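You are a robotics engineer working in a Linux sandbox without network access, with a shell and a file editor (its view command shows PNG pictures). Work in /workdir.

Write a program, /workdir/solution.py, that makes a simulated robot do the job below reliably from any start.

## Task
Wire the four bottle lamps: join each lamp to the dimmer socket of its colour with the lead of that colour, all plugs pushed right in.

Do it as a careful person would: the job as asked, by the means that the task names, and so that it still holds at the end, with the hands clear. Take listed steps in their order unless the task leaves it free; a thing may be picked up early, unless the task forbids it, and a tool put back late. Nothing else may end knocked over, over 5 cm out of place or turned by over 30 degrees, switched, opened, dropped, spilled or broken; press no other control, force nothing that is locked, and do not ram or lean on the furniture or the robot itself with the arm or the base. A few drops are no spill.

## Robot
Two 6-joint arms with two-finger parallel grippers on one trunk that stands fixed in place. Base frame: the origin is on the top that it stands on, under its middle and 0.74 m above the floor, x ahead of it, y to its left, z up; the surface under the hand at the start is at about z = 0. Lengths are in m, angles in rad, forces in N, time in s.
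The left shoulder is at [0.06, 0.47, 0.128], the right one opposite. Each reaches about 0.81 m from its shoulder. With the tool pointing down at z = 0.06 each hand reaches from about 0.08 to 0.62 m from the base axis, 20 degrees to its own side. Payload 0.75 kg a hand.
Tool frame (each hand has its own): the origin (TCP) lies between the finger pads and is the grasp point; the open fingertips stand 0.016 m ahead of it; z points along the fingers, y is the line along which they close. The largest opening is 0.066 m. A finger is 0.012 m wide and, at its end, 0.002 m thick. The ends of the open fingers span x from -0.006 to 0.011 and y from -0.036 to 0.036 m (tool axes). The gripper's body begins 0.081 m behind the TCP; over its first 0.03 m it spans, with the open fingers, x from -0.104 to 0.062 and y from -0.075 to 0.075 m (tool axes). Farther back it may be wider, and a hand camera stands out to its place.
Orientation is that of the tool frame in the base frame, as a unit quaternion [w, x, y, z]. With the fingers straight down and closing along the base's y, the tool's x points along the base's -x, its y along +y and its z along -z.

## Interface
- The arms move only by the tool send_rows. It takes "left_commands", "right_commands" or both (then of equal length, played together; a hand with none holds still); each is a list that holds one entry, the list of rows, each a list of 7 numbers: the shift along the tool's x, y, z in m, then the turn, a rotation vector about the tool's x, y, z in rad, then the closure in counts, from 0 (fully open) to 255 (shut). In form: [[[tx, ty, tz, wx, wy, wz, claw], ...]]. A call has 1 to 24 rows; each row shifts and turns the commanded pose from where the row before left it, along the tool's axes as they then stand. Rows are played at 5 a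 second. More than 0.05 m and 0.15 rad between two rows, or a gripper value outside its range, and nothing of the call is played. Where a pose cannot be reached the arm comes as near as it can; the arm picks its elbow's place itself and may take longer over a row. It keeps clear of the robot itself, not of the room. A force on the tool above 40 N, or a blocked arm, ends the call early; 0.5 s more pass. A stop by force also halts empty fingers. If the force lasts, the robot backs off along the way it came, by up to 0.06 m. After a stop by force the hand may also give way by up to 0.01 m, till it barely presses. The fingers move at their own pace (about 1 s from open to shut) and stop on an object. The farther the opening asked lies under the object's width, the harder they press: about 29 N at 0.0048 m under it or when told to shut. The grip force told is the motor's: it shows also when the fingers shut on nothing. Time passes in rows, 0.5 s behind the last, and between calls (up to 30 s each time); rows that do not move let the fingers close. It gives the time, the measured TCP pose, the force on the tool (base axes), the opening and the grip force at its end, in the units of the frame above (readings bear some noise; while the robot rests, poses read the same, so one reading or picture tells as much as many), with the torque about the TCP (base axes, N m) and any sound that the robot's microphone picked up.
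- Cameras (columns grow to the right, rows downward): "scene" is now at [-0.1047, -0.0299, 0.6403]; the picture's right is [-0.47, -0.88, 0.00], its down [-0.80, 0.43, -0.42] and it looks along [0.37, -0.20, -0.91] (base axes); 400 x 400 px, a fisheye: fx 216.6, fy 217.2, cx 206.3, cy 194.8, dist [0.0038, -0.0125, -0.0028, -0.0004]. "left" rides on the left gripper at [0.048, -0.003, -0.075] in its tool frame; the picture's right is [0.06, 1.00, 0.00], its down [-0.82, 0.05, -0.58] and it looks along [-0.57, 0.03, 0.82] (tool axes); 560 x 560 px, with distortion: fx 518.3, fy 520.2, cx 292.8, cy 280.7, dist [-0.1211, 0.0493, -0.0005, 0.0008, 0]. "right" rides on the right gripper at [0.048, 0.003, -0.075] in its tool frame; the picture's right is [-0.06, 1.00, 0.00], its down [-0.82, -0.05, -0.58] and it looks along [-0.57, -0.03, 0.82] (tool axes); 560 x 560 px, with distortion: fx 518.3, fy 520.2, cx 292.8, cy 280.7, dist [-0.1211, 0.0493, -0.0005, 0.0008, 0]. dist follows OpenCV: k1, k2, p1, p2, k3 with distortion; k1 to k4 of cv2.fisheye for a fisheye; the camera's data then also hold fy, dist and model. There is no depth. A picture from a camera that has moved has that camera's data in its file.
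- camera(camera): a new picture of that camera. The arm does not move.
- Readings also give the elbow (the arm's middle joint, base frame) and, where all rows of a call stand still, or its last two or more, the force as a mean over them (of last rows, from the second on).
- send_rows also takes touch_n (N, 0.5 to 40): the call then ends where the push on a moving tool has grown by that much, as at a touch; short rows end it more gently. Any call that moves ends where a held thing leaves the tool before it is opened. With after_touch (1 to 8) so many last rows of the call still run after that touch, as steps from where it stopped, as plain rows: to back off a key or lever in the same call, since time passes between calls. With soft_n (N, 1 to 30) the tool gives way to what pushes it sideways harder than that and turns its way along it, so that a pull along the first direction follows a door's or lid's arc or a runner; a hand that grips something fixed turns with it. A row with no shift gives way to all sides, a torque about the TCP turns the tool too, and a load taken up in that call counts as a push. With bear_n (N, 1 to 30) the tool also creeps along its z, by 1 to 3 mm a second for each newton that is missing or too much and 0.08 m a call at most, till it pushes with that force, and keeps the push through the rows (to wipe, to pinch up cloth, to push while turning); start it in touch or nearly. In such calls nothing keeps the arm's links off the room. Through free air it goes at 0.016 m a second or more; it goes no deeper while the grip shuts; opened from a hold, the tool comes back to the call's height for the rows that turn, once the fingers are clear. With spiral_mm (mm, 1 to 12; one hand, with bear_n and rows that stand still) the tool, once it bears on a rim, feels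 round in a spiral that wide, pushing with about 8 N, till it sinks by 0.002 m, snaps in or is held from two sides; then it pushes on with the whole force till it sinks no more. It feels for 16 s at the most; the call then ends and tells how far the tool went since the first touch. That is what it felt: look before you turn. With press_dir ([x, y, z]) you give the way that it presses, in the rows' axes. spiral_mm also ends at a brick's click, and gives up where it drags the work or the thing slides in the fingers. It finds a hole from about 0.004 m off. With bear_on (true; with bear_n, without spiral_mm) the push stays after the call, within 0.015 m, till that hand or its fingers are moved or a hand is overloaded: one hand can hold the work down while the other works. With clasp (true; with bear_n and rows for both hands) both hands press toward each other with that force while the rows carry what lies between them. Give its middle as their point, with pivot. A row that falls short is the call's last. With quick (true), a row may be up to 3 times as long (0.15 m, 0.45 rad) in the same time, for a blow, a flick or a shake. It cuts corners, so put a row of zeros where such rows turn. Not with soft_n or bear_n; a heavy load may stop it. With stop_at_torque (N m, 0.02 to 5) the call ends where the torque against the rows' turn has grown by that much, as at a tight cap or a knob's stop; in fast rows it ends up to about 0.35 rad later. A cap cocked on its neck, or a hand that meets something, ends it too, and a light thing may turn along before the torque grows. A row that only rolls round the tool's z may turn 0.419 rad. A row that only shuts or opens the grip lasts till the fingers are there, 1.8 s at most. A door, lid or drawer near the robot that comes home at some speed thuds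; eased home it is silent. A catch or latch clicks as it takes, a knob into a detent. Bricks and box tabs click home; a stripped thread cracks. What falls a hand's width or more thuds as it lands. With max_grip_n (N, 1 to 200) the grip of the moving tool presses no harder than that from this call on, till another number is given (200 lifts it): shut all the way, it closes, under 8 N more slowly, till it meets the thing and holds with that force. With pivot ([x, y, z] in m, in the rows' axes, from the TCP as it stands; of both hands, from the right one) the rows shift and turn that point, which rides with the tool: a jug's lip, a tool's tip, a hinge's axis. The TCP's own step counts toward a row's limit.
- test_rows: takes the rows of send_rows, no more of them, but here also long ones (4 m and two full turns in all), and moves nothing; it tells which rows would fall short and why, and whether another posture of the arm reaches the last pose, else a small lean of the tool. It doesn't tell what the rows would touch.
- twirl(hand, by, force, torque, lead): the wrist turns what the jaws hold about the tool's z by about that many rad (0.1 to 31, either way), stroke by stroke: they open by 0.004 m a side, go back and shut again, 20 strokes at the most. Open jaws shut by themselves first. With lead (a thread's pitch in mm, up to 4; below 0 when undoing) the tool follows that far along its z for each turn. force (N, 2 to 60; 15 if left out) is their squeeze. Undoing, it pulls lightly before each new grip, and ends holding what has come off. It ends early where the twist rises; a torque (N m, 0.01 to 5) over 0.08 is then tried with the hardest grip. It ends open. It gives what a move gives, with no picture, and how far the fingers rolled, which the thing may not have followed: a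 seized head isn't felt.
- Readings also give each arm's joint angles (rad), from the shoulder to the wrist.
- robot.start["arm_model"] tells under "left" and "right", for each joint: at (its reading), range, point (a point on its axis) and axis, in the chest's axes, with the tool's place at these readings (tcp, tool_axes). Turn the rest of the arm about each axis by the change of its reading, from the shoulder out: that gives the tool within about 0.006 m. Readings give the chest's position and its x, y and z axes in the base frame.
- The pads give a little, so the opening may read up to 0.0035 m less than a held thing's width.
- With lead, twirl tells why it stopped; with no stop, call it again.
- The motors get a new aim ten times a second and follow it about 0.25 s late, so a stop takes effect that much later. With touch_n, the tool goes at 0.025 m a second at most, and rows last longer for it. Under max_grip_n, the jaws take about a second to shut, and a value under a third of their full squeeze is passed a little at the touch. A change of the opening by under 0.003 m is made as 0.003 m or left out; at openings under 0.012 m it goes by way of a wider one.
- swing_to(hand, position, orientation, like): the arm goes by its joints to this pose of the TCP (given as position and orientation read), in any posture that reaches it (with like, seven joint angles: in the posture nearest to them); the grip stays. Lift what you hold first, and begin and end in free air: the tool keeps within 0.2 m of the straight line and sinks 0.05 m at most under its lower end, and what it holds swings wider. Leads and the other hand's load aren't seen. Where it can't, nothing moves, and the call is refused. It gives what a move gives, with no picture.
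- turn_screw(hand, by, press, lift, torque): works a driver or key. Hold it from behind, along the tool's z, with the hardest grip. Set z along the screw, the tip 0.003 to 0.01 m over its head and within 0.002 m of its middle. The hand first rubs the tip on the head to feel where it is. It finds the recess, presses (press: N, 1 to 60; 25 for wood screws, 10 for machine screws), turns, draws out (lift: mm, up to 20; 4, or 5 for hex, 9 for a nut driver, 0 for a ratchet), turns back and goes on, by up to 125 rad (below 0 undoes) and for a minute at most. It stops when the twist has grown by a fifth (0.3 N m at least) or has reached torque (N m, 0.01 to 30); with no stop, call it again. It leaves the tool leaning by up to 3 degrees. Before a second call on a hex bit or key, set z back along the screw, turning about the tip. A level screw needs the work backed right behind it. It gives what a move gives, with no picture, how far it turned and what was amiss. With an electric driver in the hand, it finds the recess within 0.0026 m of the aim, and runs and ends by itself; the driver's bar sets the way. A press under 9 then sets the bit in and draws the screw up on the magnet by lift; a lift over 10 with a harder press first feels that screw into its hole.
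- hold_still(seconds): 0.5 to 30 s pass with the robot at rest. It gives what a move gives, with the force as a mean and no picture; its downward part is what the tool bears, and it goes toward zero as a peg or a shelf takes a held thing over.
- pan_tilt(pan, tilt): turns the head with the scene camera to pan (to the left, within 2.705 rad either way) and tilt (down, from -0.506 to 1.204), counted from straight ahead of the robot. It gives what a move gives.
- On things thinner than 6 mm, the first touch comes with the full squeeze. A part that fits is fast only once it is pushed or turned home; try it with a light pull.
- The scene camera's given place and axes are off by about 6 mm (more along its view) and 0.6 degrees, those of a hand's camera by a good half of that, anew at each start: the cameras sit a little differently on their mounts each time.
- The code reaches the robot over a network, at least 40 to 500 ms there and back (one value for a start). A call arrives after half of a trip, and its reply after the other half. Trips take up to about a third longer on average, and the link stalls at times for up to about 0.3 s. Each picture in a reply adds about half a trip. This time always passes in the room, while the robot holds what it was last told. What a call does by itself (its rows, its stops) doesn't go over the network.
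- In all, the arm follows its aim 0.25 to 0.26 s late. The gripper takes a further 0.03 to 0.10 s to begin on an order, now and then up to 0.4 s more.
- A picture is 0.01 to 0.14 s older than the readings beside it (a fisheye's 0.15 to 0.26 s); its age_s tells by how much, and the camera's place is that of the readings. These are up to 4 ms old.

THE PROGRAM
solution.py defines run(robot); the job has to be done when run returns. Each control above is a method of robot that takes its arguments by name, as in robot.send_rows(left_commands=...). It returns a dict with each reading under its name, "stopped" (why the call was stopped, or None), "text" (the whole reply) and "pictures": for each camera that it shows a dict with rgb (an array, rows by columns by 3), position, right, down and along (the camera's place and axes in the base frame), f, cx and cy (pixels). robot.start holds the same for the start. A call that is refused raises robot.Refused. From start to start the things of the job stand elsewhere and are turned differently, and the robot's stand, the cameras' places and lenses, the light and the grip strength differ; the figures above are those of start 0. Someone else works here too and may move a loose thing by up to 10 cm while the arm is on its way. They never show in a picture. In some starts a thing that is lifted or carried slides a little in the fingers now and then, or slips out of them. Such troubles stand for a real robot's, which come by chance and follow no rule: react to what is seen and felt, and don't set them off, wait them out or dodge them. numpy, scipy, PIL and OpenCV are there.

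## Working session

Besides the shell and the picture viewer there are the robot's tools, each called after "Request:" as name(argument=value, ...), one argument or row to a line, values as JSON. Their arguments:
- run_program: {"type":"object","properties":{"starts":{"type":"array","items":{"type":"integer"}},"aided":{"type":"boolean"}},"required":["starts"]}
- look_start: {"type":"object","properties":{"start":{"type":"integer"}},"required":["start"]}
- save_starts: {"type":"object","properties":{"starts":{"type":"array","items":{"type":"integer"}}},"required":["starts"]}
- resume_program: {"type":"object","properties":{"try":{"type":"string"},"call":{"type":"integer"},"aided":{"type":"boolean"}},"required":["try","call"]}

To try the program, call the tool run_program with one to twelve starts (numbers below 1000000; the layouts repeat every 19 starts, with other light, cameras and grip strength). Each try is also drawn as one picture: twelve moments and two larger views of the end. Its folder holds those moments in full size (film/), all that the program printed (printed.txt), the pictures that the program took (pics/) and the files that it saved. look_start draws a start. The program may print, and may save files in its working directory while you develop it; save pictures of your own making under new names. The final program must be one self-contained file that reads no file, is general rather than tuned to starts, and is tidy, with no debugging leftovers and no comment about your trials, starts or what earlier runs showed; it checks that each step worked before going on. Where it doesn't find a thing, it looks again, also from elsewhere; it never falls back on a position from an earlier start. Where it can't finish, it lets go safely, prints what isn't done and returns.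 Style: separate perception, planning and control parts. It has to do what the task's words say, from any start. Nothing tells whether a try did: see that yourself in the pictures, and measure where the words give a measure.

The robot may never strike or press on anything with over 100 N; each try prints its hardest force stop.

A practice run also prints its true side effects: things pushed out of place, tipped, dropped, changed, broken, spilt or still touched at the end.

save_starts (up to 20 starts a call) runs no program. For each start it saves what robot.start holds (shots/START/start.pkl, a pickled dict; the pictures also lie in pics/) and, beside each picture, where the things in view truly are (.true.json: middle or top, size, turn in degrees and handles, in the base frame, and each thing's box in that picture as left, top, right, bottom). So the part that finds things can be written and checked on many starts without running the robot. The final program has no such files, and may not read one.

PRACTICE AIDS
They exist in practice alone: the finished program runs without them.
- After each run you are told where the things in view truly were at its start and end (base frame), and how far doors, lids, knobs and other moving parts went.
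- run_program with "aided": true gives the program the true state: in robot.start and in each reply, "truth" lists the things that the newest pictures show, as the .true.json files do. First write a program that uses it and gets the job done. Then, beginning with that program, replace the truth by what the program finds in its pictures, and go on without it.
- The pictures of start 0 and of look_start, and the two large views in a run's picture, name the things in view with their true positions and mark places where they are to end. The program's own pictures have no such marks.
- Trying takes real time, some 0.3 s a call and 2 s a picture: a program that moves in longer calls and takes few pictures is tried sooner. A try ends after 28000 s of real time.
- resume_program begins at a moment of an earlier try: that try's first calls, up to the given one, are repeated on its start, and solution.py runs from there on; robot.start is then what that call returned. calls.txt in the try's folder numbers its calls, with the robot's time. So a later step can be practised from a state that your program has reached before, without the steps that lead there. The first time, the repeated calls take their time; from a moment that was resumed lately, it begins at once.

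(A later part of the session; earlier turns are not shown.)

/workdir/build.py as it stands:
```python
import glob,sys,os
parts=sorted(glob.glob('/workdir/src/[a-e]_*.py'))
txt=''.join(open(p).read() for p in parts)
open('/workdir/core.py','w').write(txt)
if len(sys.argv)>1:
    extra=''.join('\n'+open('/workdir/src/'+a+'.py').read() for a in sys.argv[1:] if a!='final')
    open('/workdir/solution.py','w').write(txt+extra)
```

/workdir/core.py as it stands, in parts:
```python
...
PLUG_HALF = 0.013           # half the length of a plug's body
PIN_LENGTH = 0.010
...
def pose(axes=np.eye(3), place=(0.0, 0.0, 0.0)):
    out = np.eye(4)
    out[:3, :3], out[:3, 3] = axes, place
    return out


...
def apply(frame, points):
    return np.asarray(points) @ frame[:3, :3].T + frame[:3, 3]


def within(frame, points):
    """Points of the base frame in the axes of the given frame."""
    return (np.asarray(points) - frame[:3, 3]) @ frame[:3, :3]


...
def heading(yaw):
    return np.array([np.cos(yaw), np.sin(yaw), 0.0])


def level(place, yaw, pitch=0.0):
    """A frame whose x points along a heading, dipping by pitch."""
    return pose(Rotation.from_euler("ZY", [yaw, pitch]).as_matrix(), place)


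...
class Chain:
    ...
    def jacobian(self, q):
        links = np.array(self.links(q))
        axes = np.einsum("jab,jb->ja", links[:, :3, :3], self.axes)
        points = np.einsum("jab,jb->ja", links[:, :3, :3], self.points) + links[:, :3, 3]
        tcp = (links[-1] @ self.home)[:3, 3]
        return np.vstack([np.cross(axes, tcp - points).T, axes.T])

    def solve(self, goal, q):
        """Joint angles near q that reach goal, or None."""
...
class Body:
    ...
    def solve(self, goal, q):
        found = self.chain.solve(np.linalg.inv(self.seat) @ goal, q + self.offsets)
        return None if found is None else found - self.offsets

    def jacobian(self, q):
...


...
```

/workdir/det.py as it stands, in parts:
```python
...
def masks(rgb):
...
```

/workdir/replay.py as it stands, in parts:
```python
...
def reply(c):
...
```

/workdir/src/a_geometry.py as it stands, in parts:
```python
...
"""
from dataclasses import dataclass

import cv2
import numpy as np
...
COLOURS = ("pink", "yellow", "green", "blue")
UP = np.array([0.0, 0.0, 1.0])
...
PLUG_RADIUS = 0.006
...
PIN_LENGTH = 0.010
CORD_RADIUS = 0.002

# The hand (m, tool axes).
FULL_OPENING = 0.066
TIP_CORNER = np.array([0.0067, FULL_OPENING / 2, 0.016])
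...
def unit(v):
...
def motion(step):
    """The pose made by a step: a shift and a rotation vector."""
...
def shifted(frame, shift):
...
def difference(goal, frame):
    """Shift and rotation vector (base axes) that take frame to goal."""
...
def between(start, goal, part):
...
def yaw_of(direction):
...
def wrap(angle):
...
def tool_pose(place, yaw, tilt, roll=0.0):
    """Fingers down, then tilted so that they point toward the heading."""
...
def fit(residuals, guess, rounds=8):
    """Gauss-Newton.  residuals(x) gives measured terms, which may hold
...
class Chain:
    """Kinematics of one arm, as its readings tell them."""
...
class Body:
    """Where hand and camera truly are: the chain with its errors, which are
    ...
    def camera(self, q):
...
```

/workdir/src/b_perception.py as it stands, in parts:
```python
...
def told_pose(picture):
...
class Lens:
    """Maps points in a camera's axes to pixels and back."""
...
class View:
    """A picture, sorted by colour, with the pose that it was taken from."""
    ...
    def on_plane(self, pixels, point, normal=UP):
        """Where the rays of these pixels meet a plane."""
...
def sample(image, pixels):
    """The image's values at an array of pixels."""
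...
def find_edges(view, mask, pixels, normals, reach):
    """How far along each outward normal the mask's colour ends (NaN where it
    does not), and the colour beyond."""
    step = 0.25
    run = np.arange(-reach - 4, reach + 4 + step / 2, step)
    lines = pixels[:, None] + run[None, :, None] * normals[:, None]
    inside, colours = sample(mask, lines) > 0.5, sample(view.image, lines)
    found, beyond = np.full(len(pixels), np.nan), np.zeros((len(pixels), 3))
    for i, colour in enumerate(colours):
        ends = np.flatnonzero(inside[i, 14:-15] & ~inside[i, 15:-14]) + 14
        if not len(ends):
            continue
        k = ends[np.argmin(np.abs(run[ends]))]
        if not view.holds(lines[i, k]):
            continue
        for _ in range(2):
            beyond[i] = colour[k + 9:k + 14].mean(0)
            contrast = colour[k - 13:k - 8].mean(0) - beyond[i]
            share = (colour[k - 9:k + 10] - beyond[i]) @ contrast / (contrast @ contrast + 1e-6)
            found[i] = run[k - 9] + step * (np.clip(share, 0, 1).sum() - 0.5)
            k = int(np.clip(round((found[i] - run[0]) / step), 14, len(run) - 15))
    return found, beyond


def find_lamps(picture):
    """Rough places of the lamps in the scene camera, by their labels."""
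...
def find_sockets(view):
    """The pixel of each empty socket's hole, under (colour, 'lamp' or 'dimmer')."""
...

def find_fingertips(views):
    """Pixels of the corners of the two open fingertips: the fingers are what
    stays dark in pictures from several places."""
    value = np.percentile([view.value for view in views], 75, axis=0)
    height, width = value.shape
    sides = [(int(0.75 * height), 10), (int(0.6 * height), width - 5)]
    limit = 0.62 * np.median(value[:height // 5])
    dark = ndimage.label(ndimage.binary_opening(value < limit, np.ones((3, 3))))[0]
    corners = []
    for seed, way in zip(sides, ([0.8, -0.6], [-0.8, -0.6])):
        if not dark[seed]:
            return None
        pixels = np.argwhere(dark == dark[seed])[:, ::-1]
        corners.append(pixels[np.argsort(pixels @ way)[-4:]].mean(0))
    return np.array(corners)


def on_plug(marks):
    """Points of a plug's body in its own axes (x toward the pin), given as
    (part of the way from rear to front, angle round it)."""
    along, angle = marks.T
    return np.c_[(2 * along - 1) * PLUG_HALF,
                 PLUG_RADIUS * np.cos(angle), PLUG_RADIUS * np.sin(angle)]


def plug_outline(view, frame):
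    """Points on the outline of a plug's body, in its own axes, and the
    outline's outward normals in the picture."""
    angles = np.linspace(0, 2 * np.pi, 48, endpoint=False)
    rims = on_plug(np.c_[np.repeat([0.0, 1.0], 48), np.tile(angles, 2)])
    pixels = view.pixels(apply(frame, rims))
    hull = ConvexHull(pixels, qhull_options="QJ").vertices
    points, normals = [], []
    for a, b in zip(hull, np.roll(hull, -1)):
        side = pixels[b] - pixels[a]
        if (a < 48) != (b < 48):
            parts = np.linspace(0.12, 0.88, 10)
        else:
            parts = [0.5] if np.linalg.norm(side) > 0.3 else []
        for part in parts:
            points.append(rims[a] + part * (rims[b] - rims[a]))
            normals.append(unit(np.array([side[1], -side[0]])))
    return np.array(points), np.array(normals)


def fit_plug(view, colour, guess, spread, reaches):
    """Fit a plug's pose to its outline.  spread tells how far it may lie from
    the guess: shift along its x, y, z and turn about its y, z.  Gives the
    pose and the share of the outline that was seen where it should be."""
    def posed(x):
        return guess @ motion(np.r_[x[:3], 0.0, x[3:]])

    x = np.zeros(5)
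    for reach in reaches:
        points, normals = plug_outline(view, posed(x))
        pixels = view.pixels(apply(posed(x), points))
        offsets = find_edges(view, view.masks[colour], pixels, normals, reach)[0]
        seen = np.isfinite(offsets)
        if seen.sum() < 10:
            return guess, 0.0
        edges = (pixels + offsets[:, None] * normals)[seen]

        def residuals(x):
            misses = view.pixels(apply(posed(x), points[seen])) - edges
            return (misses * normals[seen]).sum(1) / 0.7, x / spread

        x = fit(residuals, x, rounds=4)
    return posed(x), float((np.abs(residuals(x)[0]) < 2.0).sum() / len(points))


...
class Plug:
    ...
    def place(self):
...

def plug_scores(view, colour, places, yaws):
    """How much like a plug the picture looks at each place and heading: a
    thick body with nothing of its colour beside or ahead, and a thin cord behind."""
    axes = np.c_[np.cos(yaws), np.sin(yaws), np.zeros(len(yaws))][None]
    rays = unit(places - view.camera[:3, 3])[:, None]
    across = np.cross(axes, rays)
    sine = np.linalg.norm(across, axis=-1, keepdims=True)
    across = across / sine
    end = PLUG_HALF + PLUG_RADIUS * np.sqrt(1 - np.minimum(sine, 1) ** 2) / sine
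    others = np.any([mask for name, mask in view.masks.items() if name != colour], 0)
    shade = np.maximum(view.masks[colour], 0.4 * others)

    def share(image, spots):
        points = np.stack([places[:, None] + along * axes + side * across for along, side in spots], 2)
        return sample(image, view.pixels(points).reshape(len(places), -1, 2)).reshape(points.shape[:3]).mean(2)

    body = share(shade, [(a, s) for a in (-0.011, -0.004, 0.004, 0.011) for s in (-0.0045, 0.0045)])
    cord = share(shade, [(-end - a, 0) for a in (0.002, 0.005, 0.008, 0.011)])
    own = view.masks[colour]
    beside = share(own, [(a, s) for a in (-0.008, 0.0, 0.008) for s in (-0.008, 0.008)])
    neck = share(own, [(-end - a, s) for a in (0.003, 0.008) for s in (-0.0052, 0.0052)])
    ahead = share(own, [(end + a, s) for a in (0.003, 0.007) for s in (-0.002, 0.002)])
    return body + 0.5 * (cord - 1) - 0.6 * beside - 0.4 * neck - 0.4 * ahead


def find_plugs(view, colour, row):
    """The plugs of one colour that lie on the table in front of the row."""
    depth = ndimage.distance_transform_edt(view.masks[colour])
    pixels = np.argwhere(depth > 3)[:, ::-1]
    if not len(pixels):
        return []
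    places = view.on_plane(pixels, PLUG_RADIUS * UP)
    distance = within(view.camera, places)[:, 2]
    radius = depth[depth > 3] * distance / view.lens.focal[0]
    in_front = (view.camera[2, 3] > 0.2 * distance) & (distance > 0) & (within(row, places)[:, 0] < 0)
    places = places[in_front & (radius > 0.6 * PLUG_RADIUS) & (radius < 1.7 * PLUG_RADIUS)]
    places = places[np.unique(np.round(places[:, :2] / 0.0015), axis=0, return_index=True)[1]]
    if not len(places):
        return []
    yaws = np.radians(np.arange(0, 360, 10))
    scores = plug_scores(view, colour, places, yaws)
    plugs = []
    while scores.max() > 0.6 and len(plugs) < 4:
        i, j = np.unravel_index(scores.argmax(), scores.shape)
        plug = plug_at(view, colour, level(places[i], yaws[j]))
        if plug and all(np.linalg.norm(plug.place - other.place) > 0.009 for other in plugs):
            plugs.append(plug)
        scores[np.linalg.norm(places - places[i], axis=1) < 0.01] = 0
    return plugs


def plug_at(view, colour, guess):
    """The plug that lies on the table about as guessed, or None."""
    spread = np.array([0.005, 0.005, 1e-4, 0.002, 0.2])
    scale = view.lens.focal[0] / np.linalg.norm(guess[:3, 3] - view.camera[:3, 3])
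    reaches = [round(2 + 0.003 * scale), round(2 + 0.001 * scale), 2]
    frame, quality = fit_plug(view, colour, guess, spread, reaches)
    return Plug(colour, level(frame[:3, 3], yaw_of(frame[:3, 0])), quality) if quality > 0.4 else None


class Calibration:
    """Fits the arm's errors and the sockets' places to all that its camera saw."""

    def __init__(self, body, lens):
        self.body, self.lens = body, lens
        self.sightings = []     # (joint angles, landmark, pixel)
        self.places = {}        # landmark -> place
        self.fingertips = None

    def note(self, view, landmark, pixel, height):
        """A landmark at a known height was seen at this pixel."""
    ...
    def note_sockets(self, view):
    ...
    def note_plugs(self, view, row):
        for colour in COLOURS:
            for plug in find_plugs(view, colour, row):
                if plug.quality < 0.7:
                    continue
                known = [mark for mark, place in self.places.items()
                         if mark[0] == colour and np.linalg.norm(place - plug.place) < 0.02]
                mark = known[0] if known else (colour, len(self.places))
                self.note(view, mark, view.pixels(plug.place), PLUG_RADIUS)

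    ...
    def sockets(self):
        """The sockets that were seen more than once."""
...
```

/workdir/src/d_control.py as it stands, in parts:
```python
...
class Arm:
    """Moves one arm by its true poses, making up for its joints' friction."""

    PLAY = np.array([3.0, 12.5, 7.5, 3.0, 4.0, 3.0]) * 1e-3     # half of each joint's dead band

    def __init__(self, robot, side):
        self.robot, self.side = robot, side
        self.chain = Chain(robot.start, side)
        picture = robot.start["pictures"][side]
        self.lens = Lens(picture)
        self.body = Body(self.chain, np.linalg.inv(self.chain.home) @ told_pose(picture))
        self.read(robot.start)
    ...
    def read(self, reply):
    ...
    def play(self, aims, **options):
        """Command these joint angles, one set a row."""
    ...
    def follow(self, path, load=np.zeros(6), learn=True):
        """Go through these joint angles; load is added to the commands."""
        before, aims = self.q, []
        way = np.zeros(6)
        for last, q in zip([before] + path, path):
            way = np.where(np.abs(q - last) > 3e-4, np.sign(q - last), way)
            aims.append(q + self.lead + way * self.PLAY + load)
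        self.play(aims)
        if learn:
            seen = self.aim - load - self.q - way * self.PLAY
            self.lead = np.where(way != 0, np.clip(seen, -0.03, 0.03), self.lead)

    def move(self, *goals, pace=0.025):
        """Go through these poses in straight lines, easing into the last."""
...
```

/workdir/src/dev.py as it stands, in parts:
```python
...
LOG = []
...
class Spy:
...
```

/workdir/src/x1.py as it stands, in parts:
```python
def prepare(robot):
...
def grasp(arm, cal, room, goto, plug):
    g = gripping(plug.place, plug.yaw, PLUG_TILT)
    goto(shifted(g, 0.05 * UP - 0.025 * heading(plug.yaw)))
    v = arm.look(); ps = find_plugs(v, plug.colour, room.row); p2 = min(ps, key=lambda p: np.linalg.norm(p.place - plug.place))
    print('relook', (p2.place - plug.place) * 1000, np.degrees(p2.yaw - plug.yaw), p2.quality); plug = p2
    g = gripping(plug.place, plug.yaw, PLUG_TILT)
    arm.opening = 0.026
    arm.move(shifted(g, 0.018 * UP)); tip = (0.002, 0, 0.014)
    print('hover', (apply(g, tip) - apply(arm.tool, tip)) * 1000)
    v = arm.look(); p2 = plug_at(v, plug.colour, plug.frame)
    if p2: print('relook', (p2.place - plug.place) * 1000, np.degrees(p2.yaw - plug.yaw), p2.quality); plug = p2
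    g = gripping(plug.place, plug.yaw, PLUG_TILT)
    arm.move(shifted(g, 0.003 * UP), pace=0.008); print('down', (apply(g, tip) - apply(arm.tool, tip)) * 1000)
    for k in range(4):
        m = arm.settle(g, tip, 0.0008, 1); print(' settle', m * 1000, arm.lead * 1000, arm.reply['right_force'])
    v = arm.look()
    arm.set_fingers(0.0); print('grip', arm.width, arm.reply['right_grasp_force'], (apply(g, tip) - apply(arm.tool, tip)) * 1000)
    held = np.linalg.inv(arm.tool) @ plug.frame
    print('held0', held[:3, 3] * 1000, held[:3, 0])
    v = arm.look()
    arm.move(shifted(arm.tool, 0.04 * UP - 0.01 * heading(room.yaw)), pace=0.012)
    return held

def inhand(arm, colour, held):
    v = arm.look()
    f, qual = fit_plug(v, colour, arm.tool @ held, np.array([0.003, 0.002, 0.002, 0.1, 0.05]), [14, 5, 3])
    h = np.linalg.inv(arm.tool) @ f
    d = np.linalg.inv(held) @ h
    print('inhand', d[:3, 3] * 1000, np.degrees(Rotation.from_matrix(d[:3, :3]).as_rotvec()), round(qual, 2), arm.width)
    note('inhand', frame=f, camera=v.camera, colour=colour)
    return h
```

View /workdir/view/m.png

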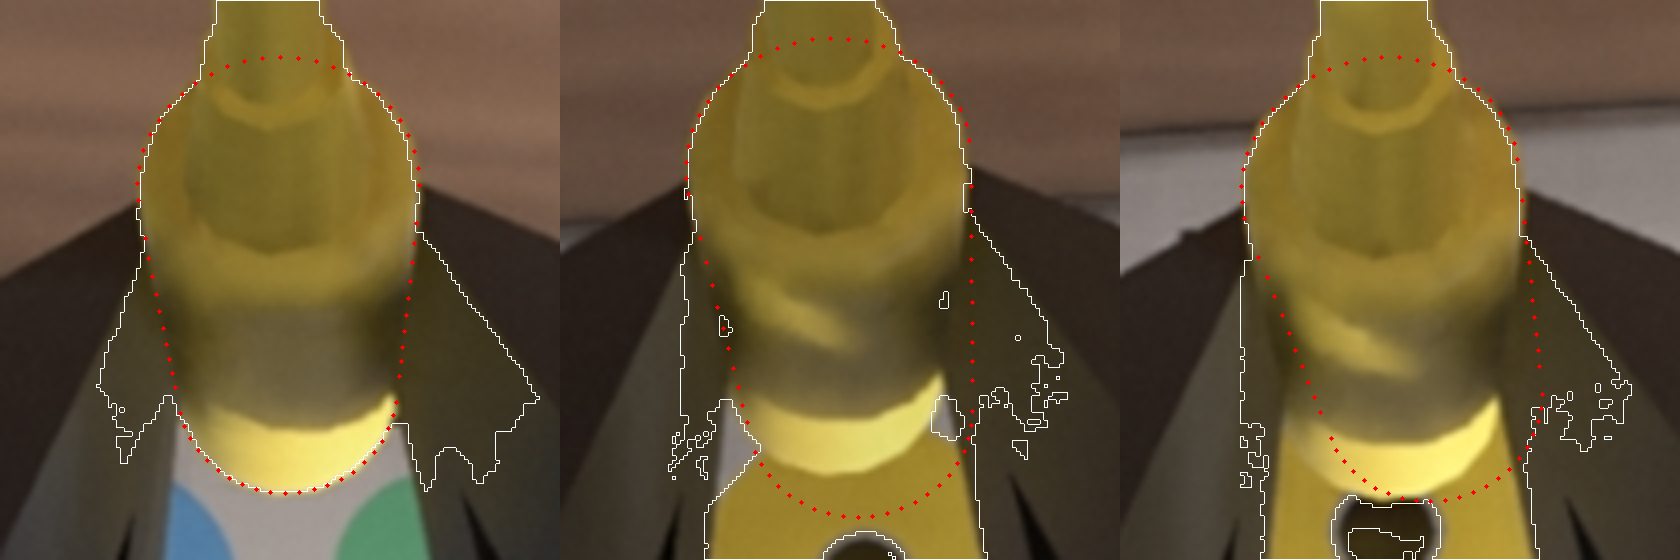

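```bash
cd /workdir && python3 - <<'EOF'
s=open('src/b_perception.py').read()
s=s.replace('''def plug_outline(view, frame):
    """Points on the outline of a plug's body, in its own axes, and the
    outline's outward normals in the picture."""''','''def plug_outline(view, frame, flanks=True):
    """Points on the outline of a plug's body, in its own axes, and the
    outline's outward normals in the picture."""''')
s=s.replace("parts = np.linspace(0.12, 0.88, 10)","parts = np.linspace(0.12, 0.88, 10) if flanks else []")
s=s.replace("def fit_plug(view, colour, guess, spread, reaches):","def fit_plug(view, colour, guess, spread, reaches, flanks=True):")
s=s.replace("plug_outline(view, posed(x))","plug_outline(view, posed(x), flanks)")
open('src/b_perception.py','w').write(s)
s=open('src/d_control.py').read()
s=s.replace("[3.0, 12.5, 7.5, 3.0, 4.0, 3.0]","[2.7, 12.0, 8.0, 1.5, 1.5, 1.0]")
s=s.replace("self.lead = np.where(way != 0, np.clip(seen, -0.03, 0.03), self.lead)","self.lead += 0.7 * np.abs(way) * (np.clip(seen, -0.03, 0.03) - self.lead)")
open('src/d_control.py','w').write(s)
s=open('src/x1.py').read()
s=s.replace("[14, 5, 3])","[14, 5, 3], False)")
s=s.replace("    held = np.linalg.inv(arm.tool) @ plug.frame\n","    held = np.linalg.inv(arm.tool) @ plug.frame; held[1, 3] = 0\n")
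open('src/x1.py','w').write(s)
EOF
cat > src/x3.py <<'EOF'
@spied
def run(robot):
    arm, cal, room, goto, plugs = prepare(robot)
    colour = 'yellow'
    plug = min(plugs[colour], key=lambda p: p.place[1])
    held = grasp(arm, cal, room, goto, plug)
    sock = cal.places[colour, 'lamp']; ax = heading(room.yaw); F = level(sock, room.yaw)
    KP = np.array([200, 200, 250, 100, 130, 1e3])
    def at(gap, dy=0, dz=0, pitch=0): return F @ level((-gap, dy, dz), 0, pitch) @ pose(place=(-PLUG_HALF - PIN_LENGTH, 0, 0)) @ np.linalg.inv(h)
    def where(): return within(F, apply(arm.tool, pin)) * 1000
    h = held
    for dy, dz in ((0, 0), (1.5, 0), (0, 1.5), (-1.5, 0), (0, -1.5), (2.5, 0), (0, 2.5), (-2.5, 0), (0, -2.5), (3.5, 0), (0, 3.5)):
        arm.move(at(0.045, 0, 0.003, np.radians(18)), pace=0.015)
        h = inhand(arm, colour, h); pin = apply(h, (PLUG_HALF + PIN_LENGTH, 0, 0))
        o = (dy / 1000, dz / 1000)
        arm.move(at(0.02, *o), pace=0.01); E = [where()]
        for gap in (0.015, 0.010, 0.006, 0.002):
            arm.follow([arm.body.solve(at(gap, *o), arm.q)]); E.append(where())
        print('TRY', dy, dz, *[e.round(1) for e in E]); f0 = np.array(arm.reply['right_force'])
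        snap = False; out = []
        for force in (0, 4, 8, 12, 16, 20, 24):
            s = where()[0] / 1000
            q = arm.body.solve(at(-min(s + 0.003, 0.013), *o), arm.q)
            load = arm.body.jacobian(q)[:3].T @ (force * ax) / KP
            way = np.sign(np.linalg.solve(arm.body.jacobian(q), np.r_[ax, 0, 0, 0]))
            arm.play([q + arm.lead + way * arm.PLAY + load])
            snap = 'heard' in arm.reply['text']
            print('   ', force, where().round(1), (np.array(arm.reply['right_force']) - f0).round(0), arm.reply['text'].split('heard')[1][:12] if snap else '')
            if snap or np.linalg.norm(arm.reply['right_force']) > 32: break
        out = []
        s = where()[0] / 1000
        for k in range(12):
            s -= 0.003
            arm.follow([arm.body.solve(at(-s, *o), arm.q)], learn=False)
            out.append((round(where()[0], 1), arm.reply['right_force'][0], arm.reply['text'].split('heard')[1][:12] if 'heard' in arm.reply['text'] else ''))
            if where()[0] < -3: break
        print('   pull', *['%s/%s%s' % o for o in out])
EOF
python3 build.py dev x1 x3
```

```text
(no output)
```

Request:
run_program(
  starts=[0],
  aided=true,
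)

```text
start 0: the program ran to its end; ended at 218 s after 225 calls; force stops 0; side effects: bl yellow lead b is still touched; picture: runs/008_start0/film.png
truly, at the start (base frame, m): pink lead middle [0.188, -0.016, 0.003]; yellow lead middle [0.223, -0.23, 0.004]; yellow plug middle [0.322, -0.27, 0.006], turned -75.0 degrees; blue lead middle [0.189, -0.156, 0.003]; blue plug middle [0.278, -0.227, 0.006], turned -103.0 degrees; green lead middle [0.262, -0.385, 0.003]; green plug middle [0.362, -0.331, 0.006], turned -87.0 degrees; green plug middle [0.367, -0.426, 0.006], turned -87.0 degrees; sorter base middle [0.315, 0.39, 0.051], turned -90.0 degrees; coin sorter leaflet middle [0.584, 0.39, 0.133], turned -90.0 degrees; green coin tube middle [0.208, 0.498, 0.035], turned 90.0 degrees; purple coin tube middle [0.208, 0.444, 0.035], turned 90.0 degrees; pink coin tube middle [0.208, 0.39, 0.035], turned 90.0 degrees; tube holder middle [0.208, 0.39, 0.007], turned -90.0 degrees; blue coin tube middle [0.208, 0.336, 0.035], turned 90.0 degrees; yellow coin tube middle [0.208, 0.282, 0.035], turned 90.0 degrees
truly, at the end (base frame, m): pink lead middle [0.188, -0.016, 0.003]; yellow lead middle [0.264, -0.092, 0.035]; yellow plug middle [0.389, -0.075, 0.03], turned -90.0 degrees; blue lead middle [0.19, -0.153, 0.003]; green lead middle [0.262, -0.385, 0.003]; sorter base middle [0.315, 0.39, 0.051], turned -90.0 degrees; coin sorter leaflet middle [0.584, 0.39, 0.133], turned -90.0 degrees; green coin tube middle [0.208, 0.498, 0.035], turned 90.0 degrees; purple coin tube middle [0.208, 0.444, 0.035], turned 90.0 degrees; pink coin tube middle [0.208, 0.39, 0.035], turned 90.0 degrees; tube holder middle [0.208, 0.39, 0.007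], turned -90.0 degrees; blue coin tube middle [0.208, 0.336, 0.035], turned 90.0 degrees; bottle-top hopper middle [0.235, 0.175, 0.028], turned 90.0 degrees; yellow coin tube middle [0.208, 0.282, 0.035], turned 90.0 degrees
  3.7  0.2]
    0 [ 1.6  2.3 -1.7] [-0. -0.  1.] 
    4 [ 3.8  1.1 -1.2] [-8.  0.  5.] 
    8 [ 6.4  0.7 -0.6] [-9. -3.  2.] 
    12 [ 8.8  0.7 -0.6] [-15.  -7.   2.] 
    16 [12.9  0.6 -0.7] [-14.  -2.   2.] : snap
   pull 12.8/6.9 12.8/11.1 11.8/13.6 6.8/8.0 -2.3/5.4: pop -4.9/4.8
inhand [ 0.49  0.03 -0.2 ] [-0.   -2.99 -0.16] 0.79 0.0108
TRY 0 2.5 [-19.9   0.5   5.3] [-14.9  -0.1   3. ] [-10.2   1.1   2.9] [-5.4 -0.2  3.1] [-1.9  0.4  2.5]
    0 [ 0.8 -1.   2.6] [ 1.  0. -0.] 
    4 [ 4.  -0.5  3.4] [-5. -2.  3.] 
    8 [ 4.8 -0.4  1.7] [-7. -0. -2.] 
    12 [7.  0.2 1. ] [-9.  0. -3.] 
    16 [8.6 0.3 1. ] [-14.  -2.  -2.] 
    20 [9.3 0.1 0.6] [-20.  -4.  -1.] 
    24 [9.7 0.3 0.7] [-20.   1.  -2.] 
   pull 8.1/7.4 3.4/5.6 1.3/5.5 -2.7/4.9 -6.0/6.3
inhand [-0.43 -0.02  0.1 ] [-0.    2.44  0.01] 0.79 0.0108
TRY -2.5 0 [-19.7  -2.8   3.9] [-14.4  -3.4   1.4] [-9.5 -2.3  0.2] [-6.7 -0.9 -0.4] [-2.4 -3.3 -0. ]
    0 [ 0.1 -3.  -0.2] [ 0. -0. -1.] 
    4 [ 3.7 -3.5  1. ] [-3. -1. -0.] 
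    8 [5.8 0.3 0.4] [-5.  2. -1.] 
    12 [7.5 0.2 0.2] [-8.  2. -3.] 
    16 [8.7 0.3 0.2] [-14.  -1.  -1.] 
    20 [12.   0.3  0.3] [-9.  5. -5.] : snap
   pull 12.2/12.6 10.2/13.7 2.9/4.4: pop 0.2/3.4 -3.7/5.1
inhand [-0.67 -0.01  0.29] [-0.    1.32  0.32] 0.79 0.0108
TRY 0 -2.5 [-20.3  -1.7   1.2] [-15.3  -1.3  -2.1] [-9.8 -0.3 -1.8] [-5.5  1.3 -3.4] [-3.   1.7 -3.5]
    0 [ 1.   0.1 -3.1] [-1. -2.  5.] 
    4 [ 5.   0.4 -0.4] [-8. -5.  4.] 
    8 [ 7.7  0.6 -0.5] [-15.  -9.   7.] 
    12 [ 8.6  0.5 -0.5] [-19.  -6.   6.] 
    16 [12.7  0.4 -0.5] [-16.  -1.   3.] : snap
   pull 12.7/5.1 12.4/13.1 11.4/14.1 1.8/5.1: pop -1.1/4.9 -4.3/5.4
inhand [ 0.75  0.02 -0.33] [ 0.   -2.79 -0.06] 0.77 0.0108
TRY 3.5 0 [-20.3   3.8   4.5] [-15.1   1.8   1.1] [-10.1   3.4   1. ] [-5.6  4.5 -0. ] [-1.8  4.8 -0.4]
    0 [ 1.   4.2 -0. ] [-1.  0.  1.] 
    4 [ 5.1  0.4 -0.2] [-2.  3.  1.] 
    8 [ 7.5  0.6 -0.2] [-9. -2.  2.] 
    12 [ 9.5  0.7 -0. ] [-17.  -7.   2.] 
    16 [13.2  0.5 -0.2] [-17.  -5.   1.] : snap
   pull 13.2/5.2 13.2/8.4 11.5/14.6 5.6/4.9: pop -1.7/5.0 -4.7/4.6
inhand [ 0.09  0.   -0.03] [-0.   -0.36 -0.3 ] 0.81 0.0108
TRY 0 3.5 [-20.1  -1.2   3.8] [-14.2   1.7   8. ] [-9.7 -0.5  5. ] [-7.2 -1.5  1.5] [-2.5 -0.4  3. ]
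    0 [0.2 0.9 3.6] [0. 1. 1.] 
    4 [4.2 1.  5. ] [-4.  0.  2.] 
    8 [4.  1.7 4. ] [-13.  -3.   4.] 
    12 [4.2 2.4 3.6] [-15.  -2.   4.] 
    16 [4.2 2.5 3.6] [-19.  -1.   4.] 
    20 [4.3 2.6 3.5] [-25.  -5.   3.] 
   pull 2.2/4.9 -1.2/5.6 -4.5/5.3
```

```bash
cd /workdir && head -20 runs/008_start0/printed.txt
```

```text
tips [148.5  198.   482.75 180.5 ] 0.08351573664401712
tips [148.5  198.   482.75 180.5 ] 0.17373121221260135
0.1895327804004978 48
[-0.   -0.33  0.47  0.41 -0.83 -4.04] [-4.18  0.48 -3.49] [ 0.02 -0.14 -0.1 ] [ 0.   -0.   -0.43] [ 0.17  0.06 -0.  ]
relook [-0.26  0.22  0.02] -0.06408432033966292 0.8676470588235294
hover [ -0.28   0.93 -18.75]
relook [-0.26  0.14  0.04] -0.056051700412256426 0.8529411764705882
down [-0.86  0.26 -2.42]
 settle [-0.42 -0.02 -0.62] [ 6.92 -6.43 -0.63  6.14 -2.41  2.6 ] [-2.2, -1.2, 8.2]
 settle [-0.42 -0.02 -0.62] [ 6.92 -6.43 -0.63  6.14 -2.41  2.6 ] [-2.2, -1.2, 8.2]
 settle [-0.42 -0.02 -0.62] [ 6.92 -6.43 -0.63  6.14 -2.41  2.6 ] [-2.2, -1.2, 8.2]
 settle [-0.42 -0.02 -0.62] [ 6.92 -6.43 -0.63  6.14 -2.41  2.6 ] [-2.2, -1.2, 8.2]
grip 0.0108 28.9 [-0.78  0.73 -0.72]
held0 [ 3.23  0.   12.59] [-0.76 -0.    0.65]
inhand [ 2.07 -0.   -0.23] [ 0.   -0.72  0.32] 0.79 0.0108
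TRY 0 0 [-21.4  -0.   -0.7] [-14.2  -0.4  -0.1] [-9.2 -0.8 -0.4] [-6.1 -0.3  0.2] [-3.2  0.2 -0.1]
    0 [-0.4 -0.2  0.5] [-1. -0.  1.] 
    4 [2.8 0.2 0.7] [-1.  0. -1.] 
    8 [5.2 0.4 0.3] [-6.  1. -0.] 
    12 [7.6 0.7 0.6] [-13.  -3.   0.] 
```

```bash
cd /workdir && sed -n 20,62p runs/008_start0/printed.txt
```

```text
    12 [7.6 0.7 0.6] [-13.  -3.   0.] 
    16 [12.2  0.8  0.4] [-13.  -2.   0.] : snap
   pull 12.2/7.9 12.2/10.7 11.8/14.0 9.2/14.2 -0.1/3.9: pop -4.0/4.4
inhand [-0.39  0.    0.11] [-0.    0.84 -0.56] 0.81 0.0108
TRY 1.5 0 [-20.6   1.7   2. ] [-14.2   1.5   2.7] [-11.2   0.6   0.7] [-5.7  1.4  0.4] [-2.1  3.3  1. ]
    0 [0.9 2.3 0.1] [ 0. -1.  1.] 
    4 [ 2.5  1.1 -0.4] [-8. -5.  3.] 
    8 [5.2 0.5 0. ] [-6.  1.  2.] 
    12 [7.7 0.5 0.1] [-12.  -5.   3.] 
    16 [11.9  0.6 -0.1] [-13.  -1.  -1.] : snap
   pull 11.8/8.6 11.7/12.2 9.9/13.3 0.6/4.7: pop -2.3/5.2 -5.3/4.5
inhand [ 0.43  0.02 -0.16] [ 0.   -0.88  0.02] 0.79 0.0108
TRY 0 1.5 [-19.9   1.    4.6] [-14.6  -1.    2.5] [-9.  -0.8  2. ] [-5.5  0.4  2.2] [-1.7 -0.2  2.2]
    0 [1.1 0.6 2. ] [-0.  0.  1.] 
    4 [3.5 0.5 1.2] [-2.  0.  1.] 
    8 [5.9 0.4 1.2] [-8. -0.  1.] 
    12 [7.8 0.5 1.1] [-13.  -4.   1.] 
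    16 [11.9  0.3  1. ] [-9.  3. -1.] : snap
   pull 11.9/11.7 10.6/13.7 8.7/13.1 -1.1/3.9: pop -4.3/4.3
inhand [-0.21 -0.01 -0.  ] [ 0.    2.26 -0.11] 0.81 0.0108
TRY -1.5 0 [-19.3  -2.4   3.8] [-13.9  -1.4   2.3] [-9.9 -2.  -1.3] [-5.8 -0.6 -0.6] [-2.3 -1.4  0.4]
    0 [-0.1 -0.5  0.1] [ 1.  0. -1.] 
    4 [ 3.5 -1.3  0.8] [-2.  1. -1.] 
    8 [5.8 0.3 0.3] [-7. -1.  0.] 
    12 [7.5 0.3 0.5] [-11.   0.   1.] 
    16 [8.2 0.2 0.3] [-16.  -1.   0.] 
    20 [12.2  0.5  0.5] [-14.   0.  -3.] : snap
   pull 11.5/11.9 10.4/13.7 2.5/4.0: pop -1.5/4.7 -4.5/5.6
inhand [ 0.04  0.01 -0.05] [-0.    0.4   0.25] 0.81 0.0108
TRY 0 -1.5 [-21.5   0.5   2.1] [-15.7  -1.6  -1.7] [-9.8 -0.6 -1.8] [-5.5  0.7 -1.2] [-1.6 -0.6 -1.4]
    0 [ 0.3  0.8 -1.8] [ 1. -0. -1.] 
    4 [ 3.9  0.5 -0.8] [-4. -4.  1.] 
    8 [ 6.6  0.4 -0.6] [-7. -3. -0.] 
    12 [ 7.8  0.5 -0.8] [-11.  -5.   1.] 
    16 [10.7  0.7 -0.4] [-9.  2. -2.] 
    20 [12.6  0.6 -0.4] [-18.  -1.   2.] : snap
   pull 12.4/9.9 11.3/14.4 9.6/13.9 0.8/4.3: pop -3.0/4.6 -5.7/5.7
inhand [ 0.45 -0.   -0.16] [-0.   -2.72 -0.11] 0.79 0.0108
TRY 2.5 0 [-20.2   3.3   4.3] [-15.2   2.2   0.6] [-9.9  2.3  1.3] [-5.3  1.9  0.8] [-1.7  3.7  0.2]
    0 [ 1.6  2.3 -1.7] [-0. -0.  1.] 
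    4 [ 3.8  1.1 -1.2] [-8.  0.  5.] 
    8 [ 6.4  0.7 -0.6] [-9. -3.  2.] 
    12 [ 8.8  0.7 -0.6] [-15.  -7.   2.] 
```

View /workdir/runs/008_start0/film.png

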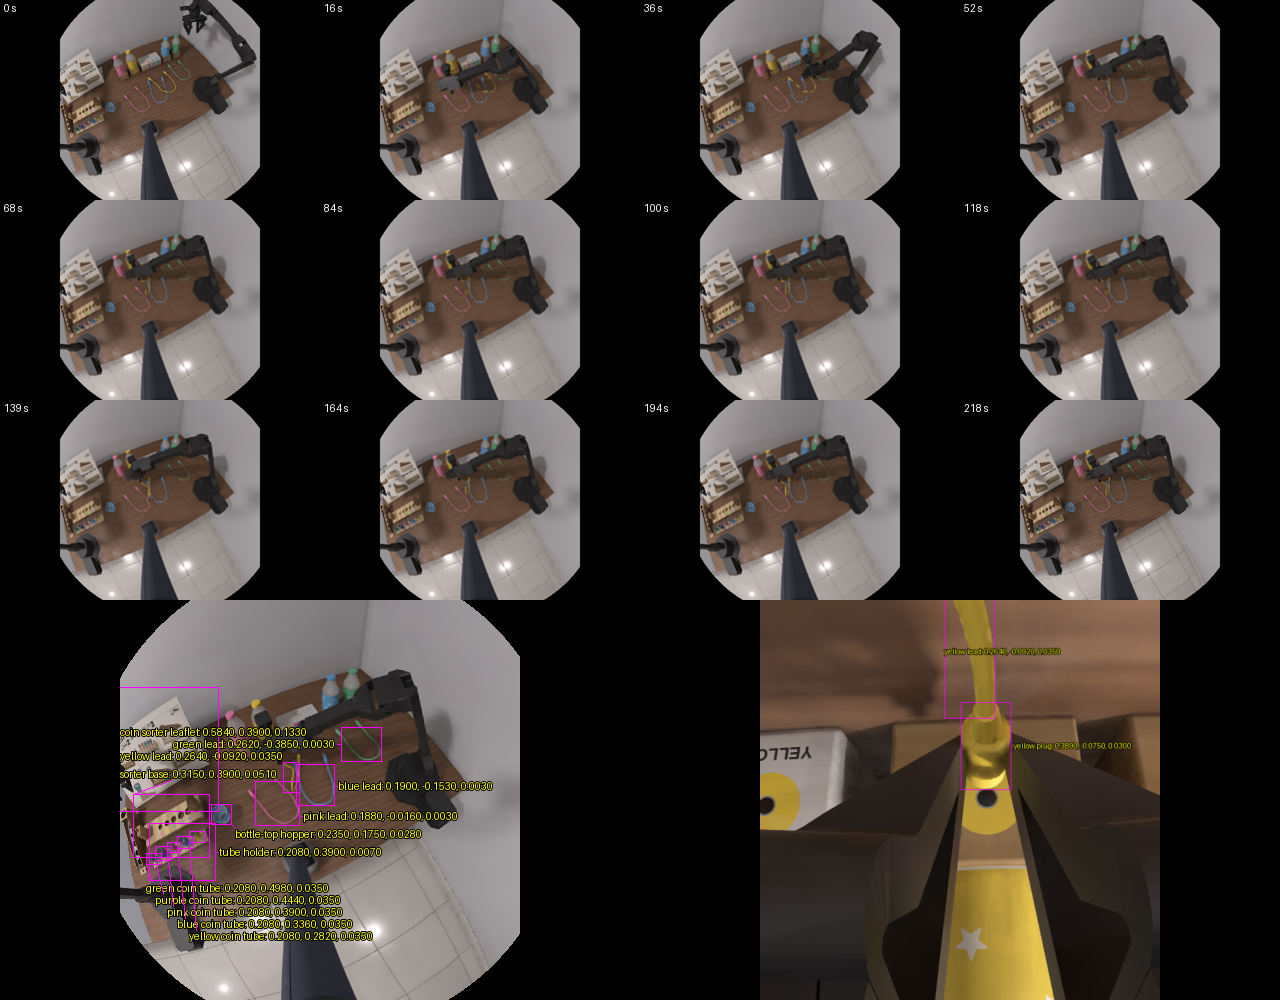

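```bash
cd /workdir && python3 - <<'EOF'
s=open('src/b_perception.py').read()
# fingertips also give the fingers' mask
a=s.index('def find_fingertips(views):'); b=s.index('def on_plug(marks):')
s=s[:a]+'''def find_fingers(views):
    """The open fingers, which stay dark in pictures from several places: their
    mask and the pixels of their tips' corners, or None."""
    value = np.percentile([view.value for view in views], 75, axis=0)
    height, width = value.shape
    limit = 0.62 * np.median(value[:height // 5])
    dark = ndimage.label(ndimage.binary_opening(value < limit, np.ones((3, 3))))[0]
    left, right = dark[int(0.75 * height), 10], dark[int(0.6 * height), width - 5]
    if not left or not right or left == right:
        return None
    corners = []
    for finger, way in ((left, [0.8, -0.6]), (right, [-0.8, -0.6])):
        pixels = np.argwhere(dark == finger)[:, ::-1]
        corners.append(pixels[np.argsort(pixels @ way)[-4:]].mean(0))
    return ndimage.binary_dilation(np.isin(dark, [left, right]), iterations=5), np.array(corners)


class Row:
    """The lamps and the dimmer, which stand side by side.  Its frame lies on
    the table under the sockets, with x into them."""

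    BOTTLE_BACK = 0.035     # from a lamp's socket to its axis
    HALF_BASE = 0.036

    def __init__(self, lamp_sockets, shoulder):
        middle = lamp_sockets.mean(0) * [1, 1, 0]
        along = np.linalg.svd((lamp_sockets - middle)[:, :2])[2][0]
        inward = np.array([along[1], -along[0], 0.0])
        self.inward = inward * np.sign(inward @ (middle - shoulder))
        self.yaw = yaw_of(self.inward)
        self.frame = level(middle, self.yaw)
        self.bottles = within(self.frame, lamp_sockets)[:, :2] + [self.BOTTLE_BACK, 0]
        self.ends = (self.bottles[:, 1].min() - self.HALF_BASE,
                     self.bottles[:, 1].max() + self.HALF_BASE)

    def seated(self, socket_place):
        """The frame of a plug that is right in."""
        return level(socket_place - PLUG_HALF * self.inward, self.yaw)


'''+s[b:]
a=s.index('def on_plug(marks):'); b=s.index('def plug_scores(')
s=s[:a]+'''def plug_outline(view, frame, flanks):
    """Points on the outline of a plug's body, in its own axes (x toward the
    pin), and the outline's outward normals in the picture."""
    count = 48
    angles = np.tile(np.linspace(0, 2 * np.pi, count, endpoint=False), 2)
    rims = np.c_[np.repeat([-PLUG_HALF, PLUG_HALF], count),
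                 PLUG_RADIUS * np.cos(angles), PLUG_RADIUS * np.sin(angles)]
    pixels = view.pixels(apply(frame, rims))
    hull = ConvexHull(pixels, qhull_options="QJ").vertices
    points, normals = [], []
    for a, b in zip(hull, np.roll(hull, -1)):
        side = pixels[b] - pixels[a]
        if (a < count) != (b < count):
            parts = np.linspace(0.12, 0.88, 10) if flanks else []
        else:
            parts = [0.5] if np.linalg.norm(side) > 0.3 else []
        for part in parts:
            points.append(rims[a] + part * (rims[b] - rims[a]))
            normals.append(unit(np.array([side[1], -side[0]])))
    return np.reshape(points, (-1, 3)), np.reshape(normals, (-1, 2))


def fit_plug(views, colour, guess, spread, reach, flanks=True):
    """Fit a plug's frame to its outlines, which are sought within reach.
    spread tells how far it may lie from the guess: shift along its x, y, z
    and turn about its y, z.  Gives the frame and the least share of an
    outline that was seen where it should be."""
    def posed(x):
        return guess @ motion(np.r_[x[:3], 0.0, x[3:]])

    def misses(x):
        return [((view.pixels(apply(posed(x), points)) - edges) * normals).sum(1) / 0.7
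                for view, points, normals, edges, _ in outlines]

    x = np.zeros(5)
    for part in (1.0, 0.3, 0.0):
        outlines = []
        for view in views:
            points, normals = plug_outline(view, posed(x), flanks)
            if len(points) < 10:
                return guess, 0.0
            pixels = view.pixels(apply(posed(x), points))
            scale = view.lens.focal[0] / np.linalg.norm(guess[:3, 3] - view.camera[:3, 3])
            offsets = find_edges(view, view.masks[colour], pixels, normals, round(2 + part * reach * scale))
            seen = np.isfinite(offsets)
            if seen.sum() < 8:
                return guess, 0.0
            edges = pixels + offsets[:, None] * normals
            outlines.append((view, points[seen], normals[seen], edges[seen], len(points)))
        x = fit(lambda x: (np.concatenate(misses(x)), x / spread), x, rounds=4)
    return posed(x), min((np.abs(miss) < 2).sum() / outline[-1] for miss, outline in zip(misses(x), outlines))


@dataclass
class Plug:
    colour: str
    frame: np.ndarray       # middle of the body, x toward the pin
    quality: float
    view: View

    @property
    def place(self):
        return self.frame[:3, 3]


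'''+s[b:]
s=s.replace('''does not), and the colour beyond."""''','''does not)."""''')
s=s.replace("found, beyond = np.full(len(pixels), np.nan), np.zeros((len(pixels), 3))","found = np.full(len(pixels), np.nan)")
s=s.replace("beyond[i]","beyond").replace("return found, beyond","return found")
a=s.index('def find_plugs('); b=s.index('class Calibration:')
s=s[:a]+'''def find_plugs(view, colour, row):
    """The plugs of one colour that lie on the table in front of the row."""
    depth = ndimage.distance_transform_edt(view.masks[colour])
    pixels = np.argwhere(depth > 3)[:, ::-1]
    if not len(pixels):
        return []
    places = view.on_plane(pixels, PLUG_RADIUS * UP)
    distance = within(view.camera, places)[:, 2]
    radius = depth[depth > 3] * distance / view.lens.focal[0]
    in_front = (view.camera[2, 3] > 0.2 * distance) & (within(row.frame, places)[:, 0] < 0)
    places = places[in_front & (radius > 0.6 * PLUG_RADIUS) & (radius < 1.7 * PLUG_RADIUS)]
    if not len(places):
        return []
    places = places[np.unique(np.round(places[:, :2] / 0.0015), axis=0, return_index=True)[1]]
    yaws = np.radians(np.arange(0, 360, 10))
    scores = plug_scores(view, colour, places, yaws)
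    spread = np.array([0.005, 0.005, 1e-4, 0.002, 0.2])
    plugs = []
    while scores.max() > 0.6 and len(plugs) < 4:
        i, j = np.unravel_index(scores.argmax(), scores.shape)
        frame, quality = fit_plug([view], colour, level(places[i], yaws[j]), spread, 0.003)
        if quality > 0.4 and all(np.linalg.norm(frame[:3, 3] - other.place) > 0.009 for other in plugs):
            plugs.append(Plug(colour, frame, quality, view))
        scores[np.linalg.norm(places - places[i], axis=1) < 0.01] = 0
    return plugs


def refind_plug(plug, view):
    """The plug as a second, closer picture shows it, also if it rests on
    something; None if it is not there any more."""
    spread = np.array([0.004, 0.003, 0.003, 0.1, 0.1])
    fits = [fit_plug([plug.view, view], plug.colour, shifted(plug.frame, lift), spread, 0.003)
            for lift in (0 * UP, 0.005 * UP)]
    frame, quality = max(fits, key=lambda found: found[1])
    return Plug(plug.colour, frame, quality, view) if quality > 0.45 else None


def find_held_plug(view, colour, expected):
    """The frame of the plug between the fingers, which may have slid or
    turned there, or None."""
    spread = np.array([0.003, 0.001, 0.002, 0.1, 0.04])
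    best, best_quality = None, 0.55
    for slide, drop, pitch in product((0, -0.005, 0.005), (0, -0.003, 0.003), (0, -0.25, 0.25)):
        guess = expected @ level((slide, 0, drop), 0, pitch)
        frame, quality = fit_plug([view], colour, guess, spread, 0.0025, flanks=False)
        if quality > best_quality:
            best, best_quality = frame, quality
        if quality > 0.72:
            break
    return best


def standing_out(views, colour, seated):
    """By how much the plug in a socket stands farther out than it should, or
    None if no picture shows it."""
    spread = np.array([0.005, 0.001, 0.001, 0.03, 0.03])
    fits = [fit_plug([view], colour, seated @ pose(place=(-out, 0, 0)), spread, 0.003)
            for view in views if view.holds(view.pixels(seated[:3, 3]), 40) for out in (0, 0.005)]
    frame, quality = max(fits, key=lambda found: found[1], default=(None, 0))
    return -within(seated, frame[:3, 3])[0] if quality > 0.4 else None


def disc(radius):
    return cv2.getStructuringElement(cv2.MORPH_ELLIPSE, (2 * radius + 1,) * 2)


class Table:
    """A map of what lies in front of the row: the leads by colour, and
    anything else that is not bare table."""

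    CELL = 0.002

    def __init__(self, views, row, fingers):
        self.row = row
        x = np.arange(-0.34, 0.002, self.CELL)
        y = np.arange(row.ends[0] - 0.28, row.ends[1] + 0.28, self.CELL)
        self.corner = np.array([x[0], y[0]])
        self.places = apply(row.frame, np.stack(np.meshgrid(x, y, [0.003], indexing="ij"), -1)[:, :, 0])
        shape = self.places.shape[:2]
        steepest, picture = np.zeros(shape), np.zeros(shape + (3,))
        self.leads = {colour: np.zeros(shape, bool) for colour in COLOURS}
        for view in views:
            pixels = view.pixels(self.places)
            steep = unit(view.camera[:3, 3] - self.places)[..., 2]
            better = view.holds(pixels) & (sample(fingers, pixels) < 0.5) & (steep > steepest)
            steepest[better] = steep[better]
            picture[better] = sample(cv2.blur(view.image, (3, 3)), pixels)[better]
            for colour, lead in self.leads.items():
                lead[better] = sample(view.masks[colour], pixels)[better] > 0.4
        self.seen = steepest > 0
        tint = picture / (picture.sum(2, keepdims=True) + 1e-3)
        odd = self.seen & (np.linalg.norm(tint - np.median(tint[self.seen], 0), axis=2) > 0.075)
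        self.clutter = cv2.morphologyEx(odd.astype(np.uint8), cv2.MORPH_OPEN, disc(9),
                                        borderType=cv2.BORDER_CONSTANT, borderValue=0) > 0
        near_clutter = cv2.dilate(self.clutter.astype(np.uint8), disc(3)) > 0
        for lead in self.leads.values():
            lead &= ~near_clutter

    def cells(self, points):
        """Index of the cells under these points."""
        index = np.round((within(self.row.frame, points)[..., :2] - self.corner) / self.CELL).astype(int)
        return tuple(np.moveaxis(np.clip(index, 0, np.array(self.seen.shape) - 1), -1, 0))

    def distances(self, mask):
        return ndimage.distance_transform_edt(~mask) * self.CELL if mask.any() else np.ones(mask.shape)

    def others(self, colour):
        return np.any([lead for name, lead in self.leads.items() if name != colour], 0)

    def along_cord(self, colour, start):
        """For each cell of a lead, how far it is along the cord from the place
        start (inf for other cells).  Short hidden stretches are bridged."""
        own = self.leads[colour]
        out = np.full(own.shape, np.inf)
        if not own.any():
            return out
        gap = self.distances(own)
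        nodes = (gap < 0.005) | (gap < 0.02) & (self.others(colour) | ~self.seen)
        nodes |= cv2.dilate(nodes.astype(np.uint8), disc(1)) > 0
        number = np.pad(np.where(nodes, np.cumsum(nodes).reshape(own.shape) - 1, -1), 1, constant_values=-1)
        cost = np.where(own, 1.0, 1.5)[nodes] * self.CELL
        rows, columns = np.nonzero(nodes)
        links = []
        for dr, dc in ((0, 1), (1, 0), (1, 1), (1, -1)):
            other = number[rows + 1 + dr, columns + 1 + dc]
            here = np.flatnonzero(other >= 0)
            links.append((np.hypot(dr, dc) * (cost[here] + cost[other[here]]) / 2, here, other[here]))
        length, first, second = map(np.concatenate, zip(*links))
        graph = sparse.csr_matrix((length, (first, second)), shape=(len(cost),) * 2)
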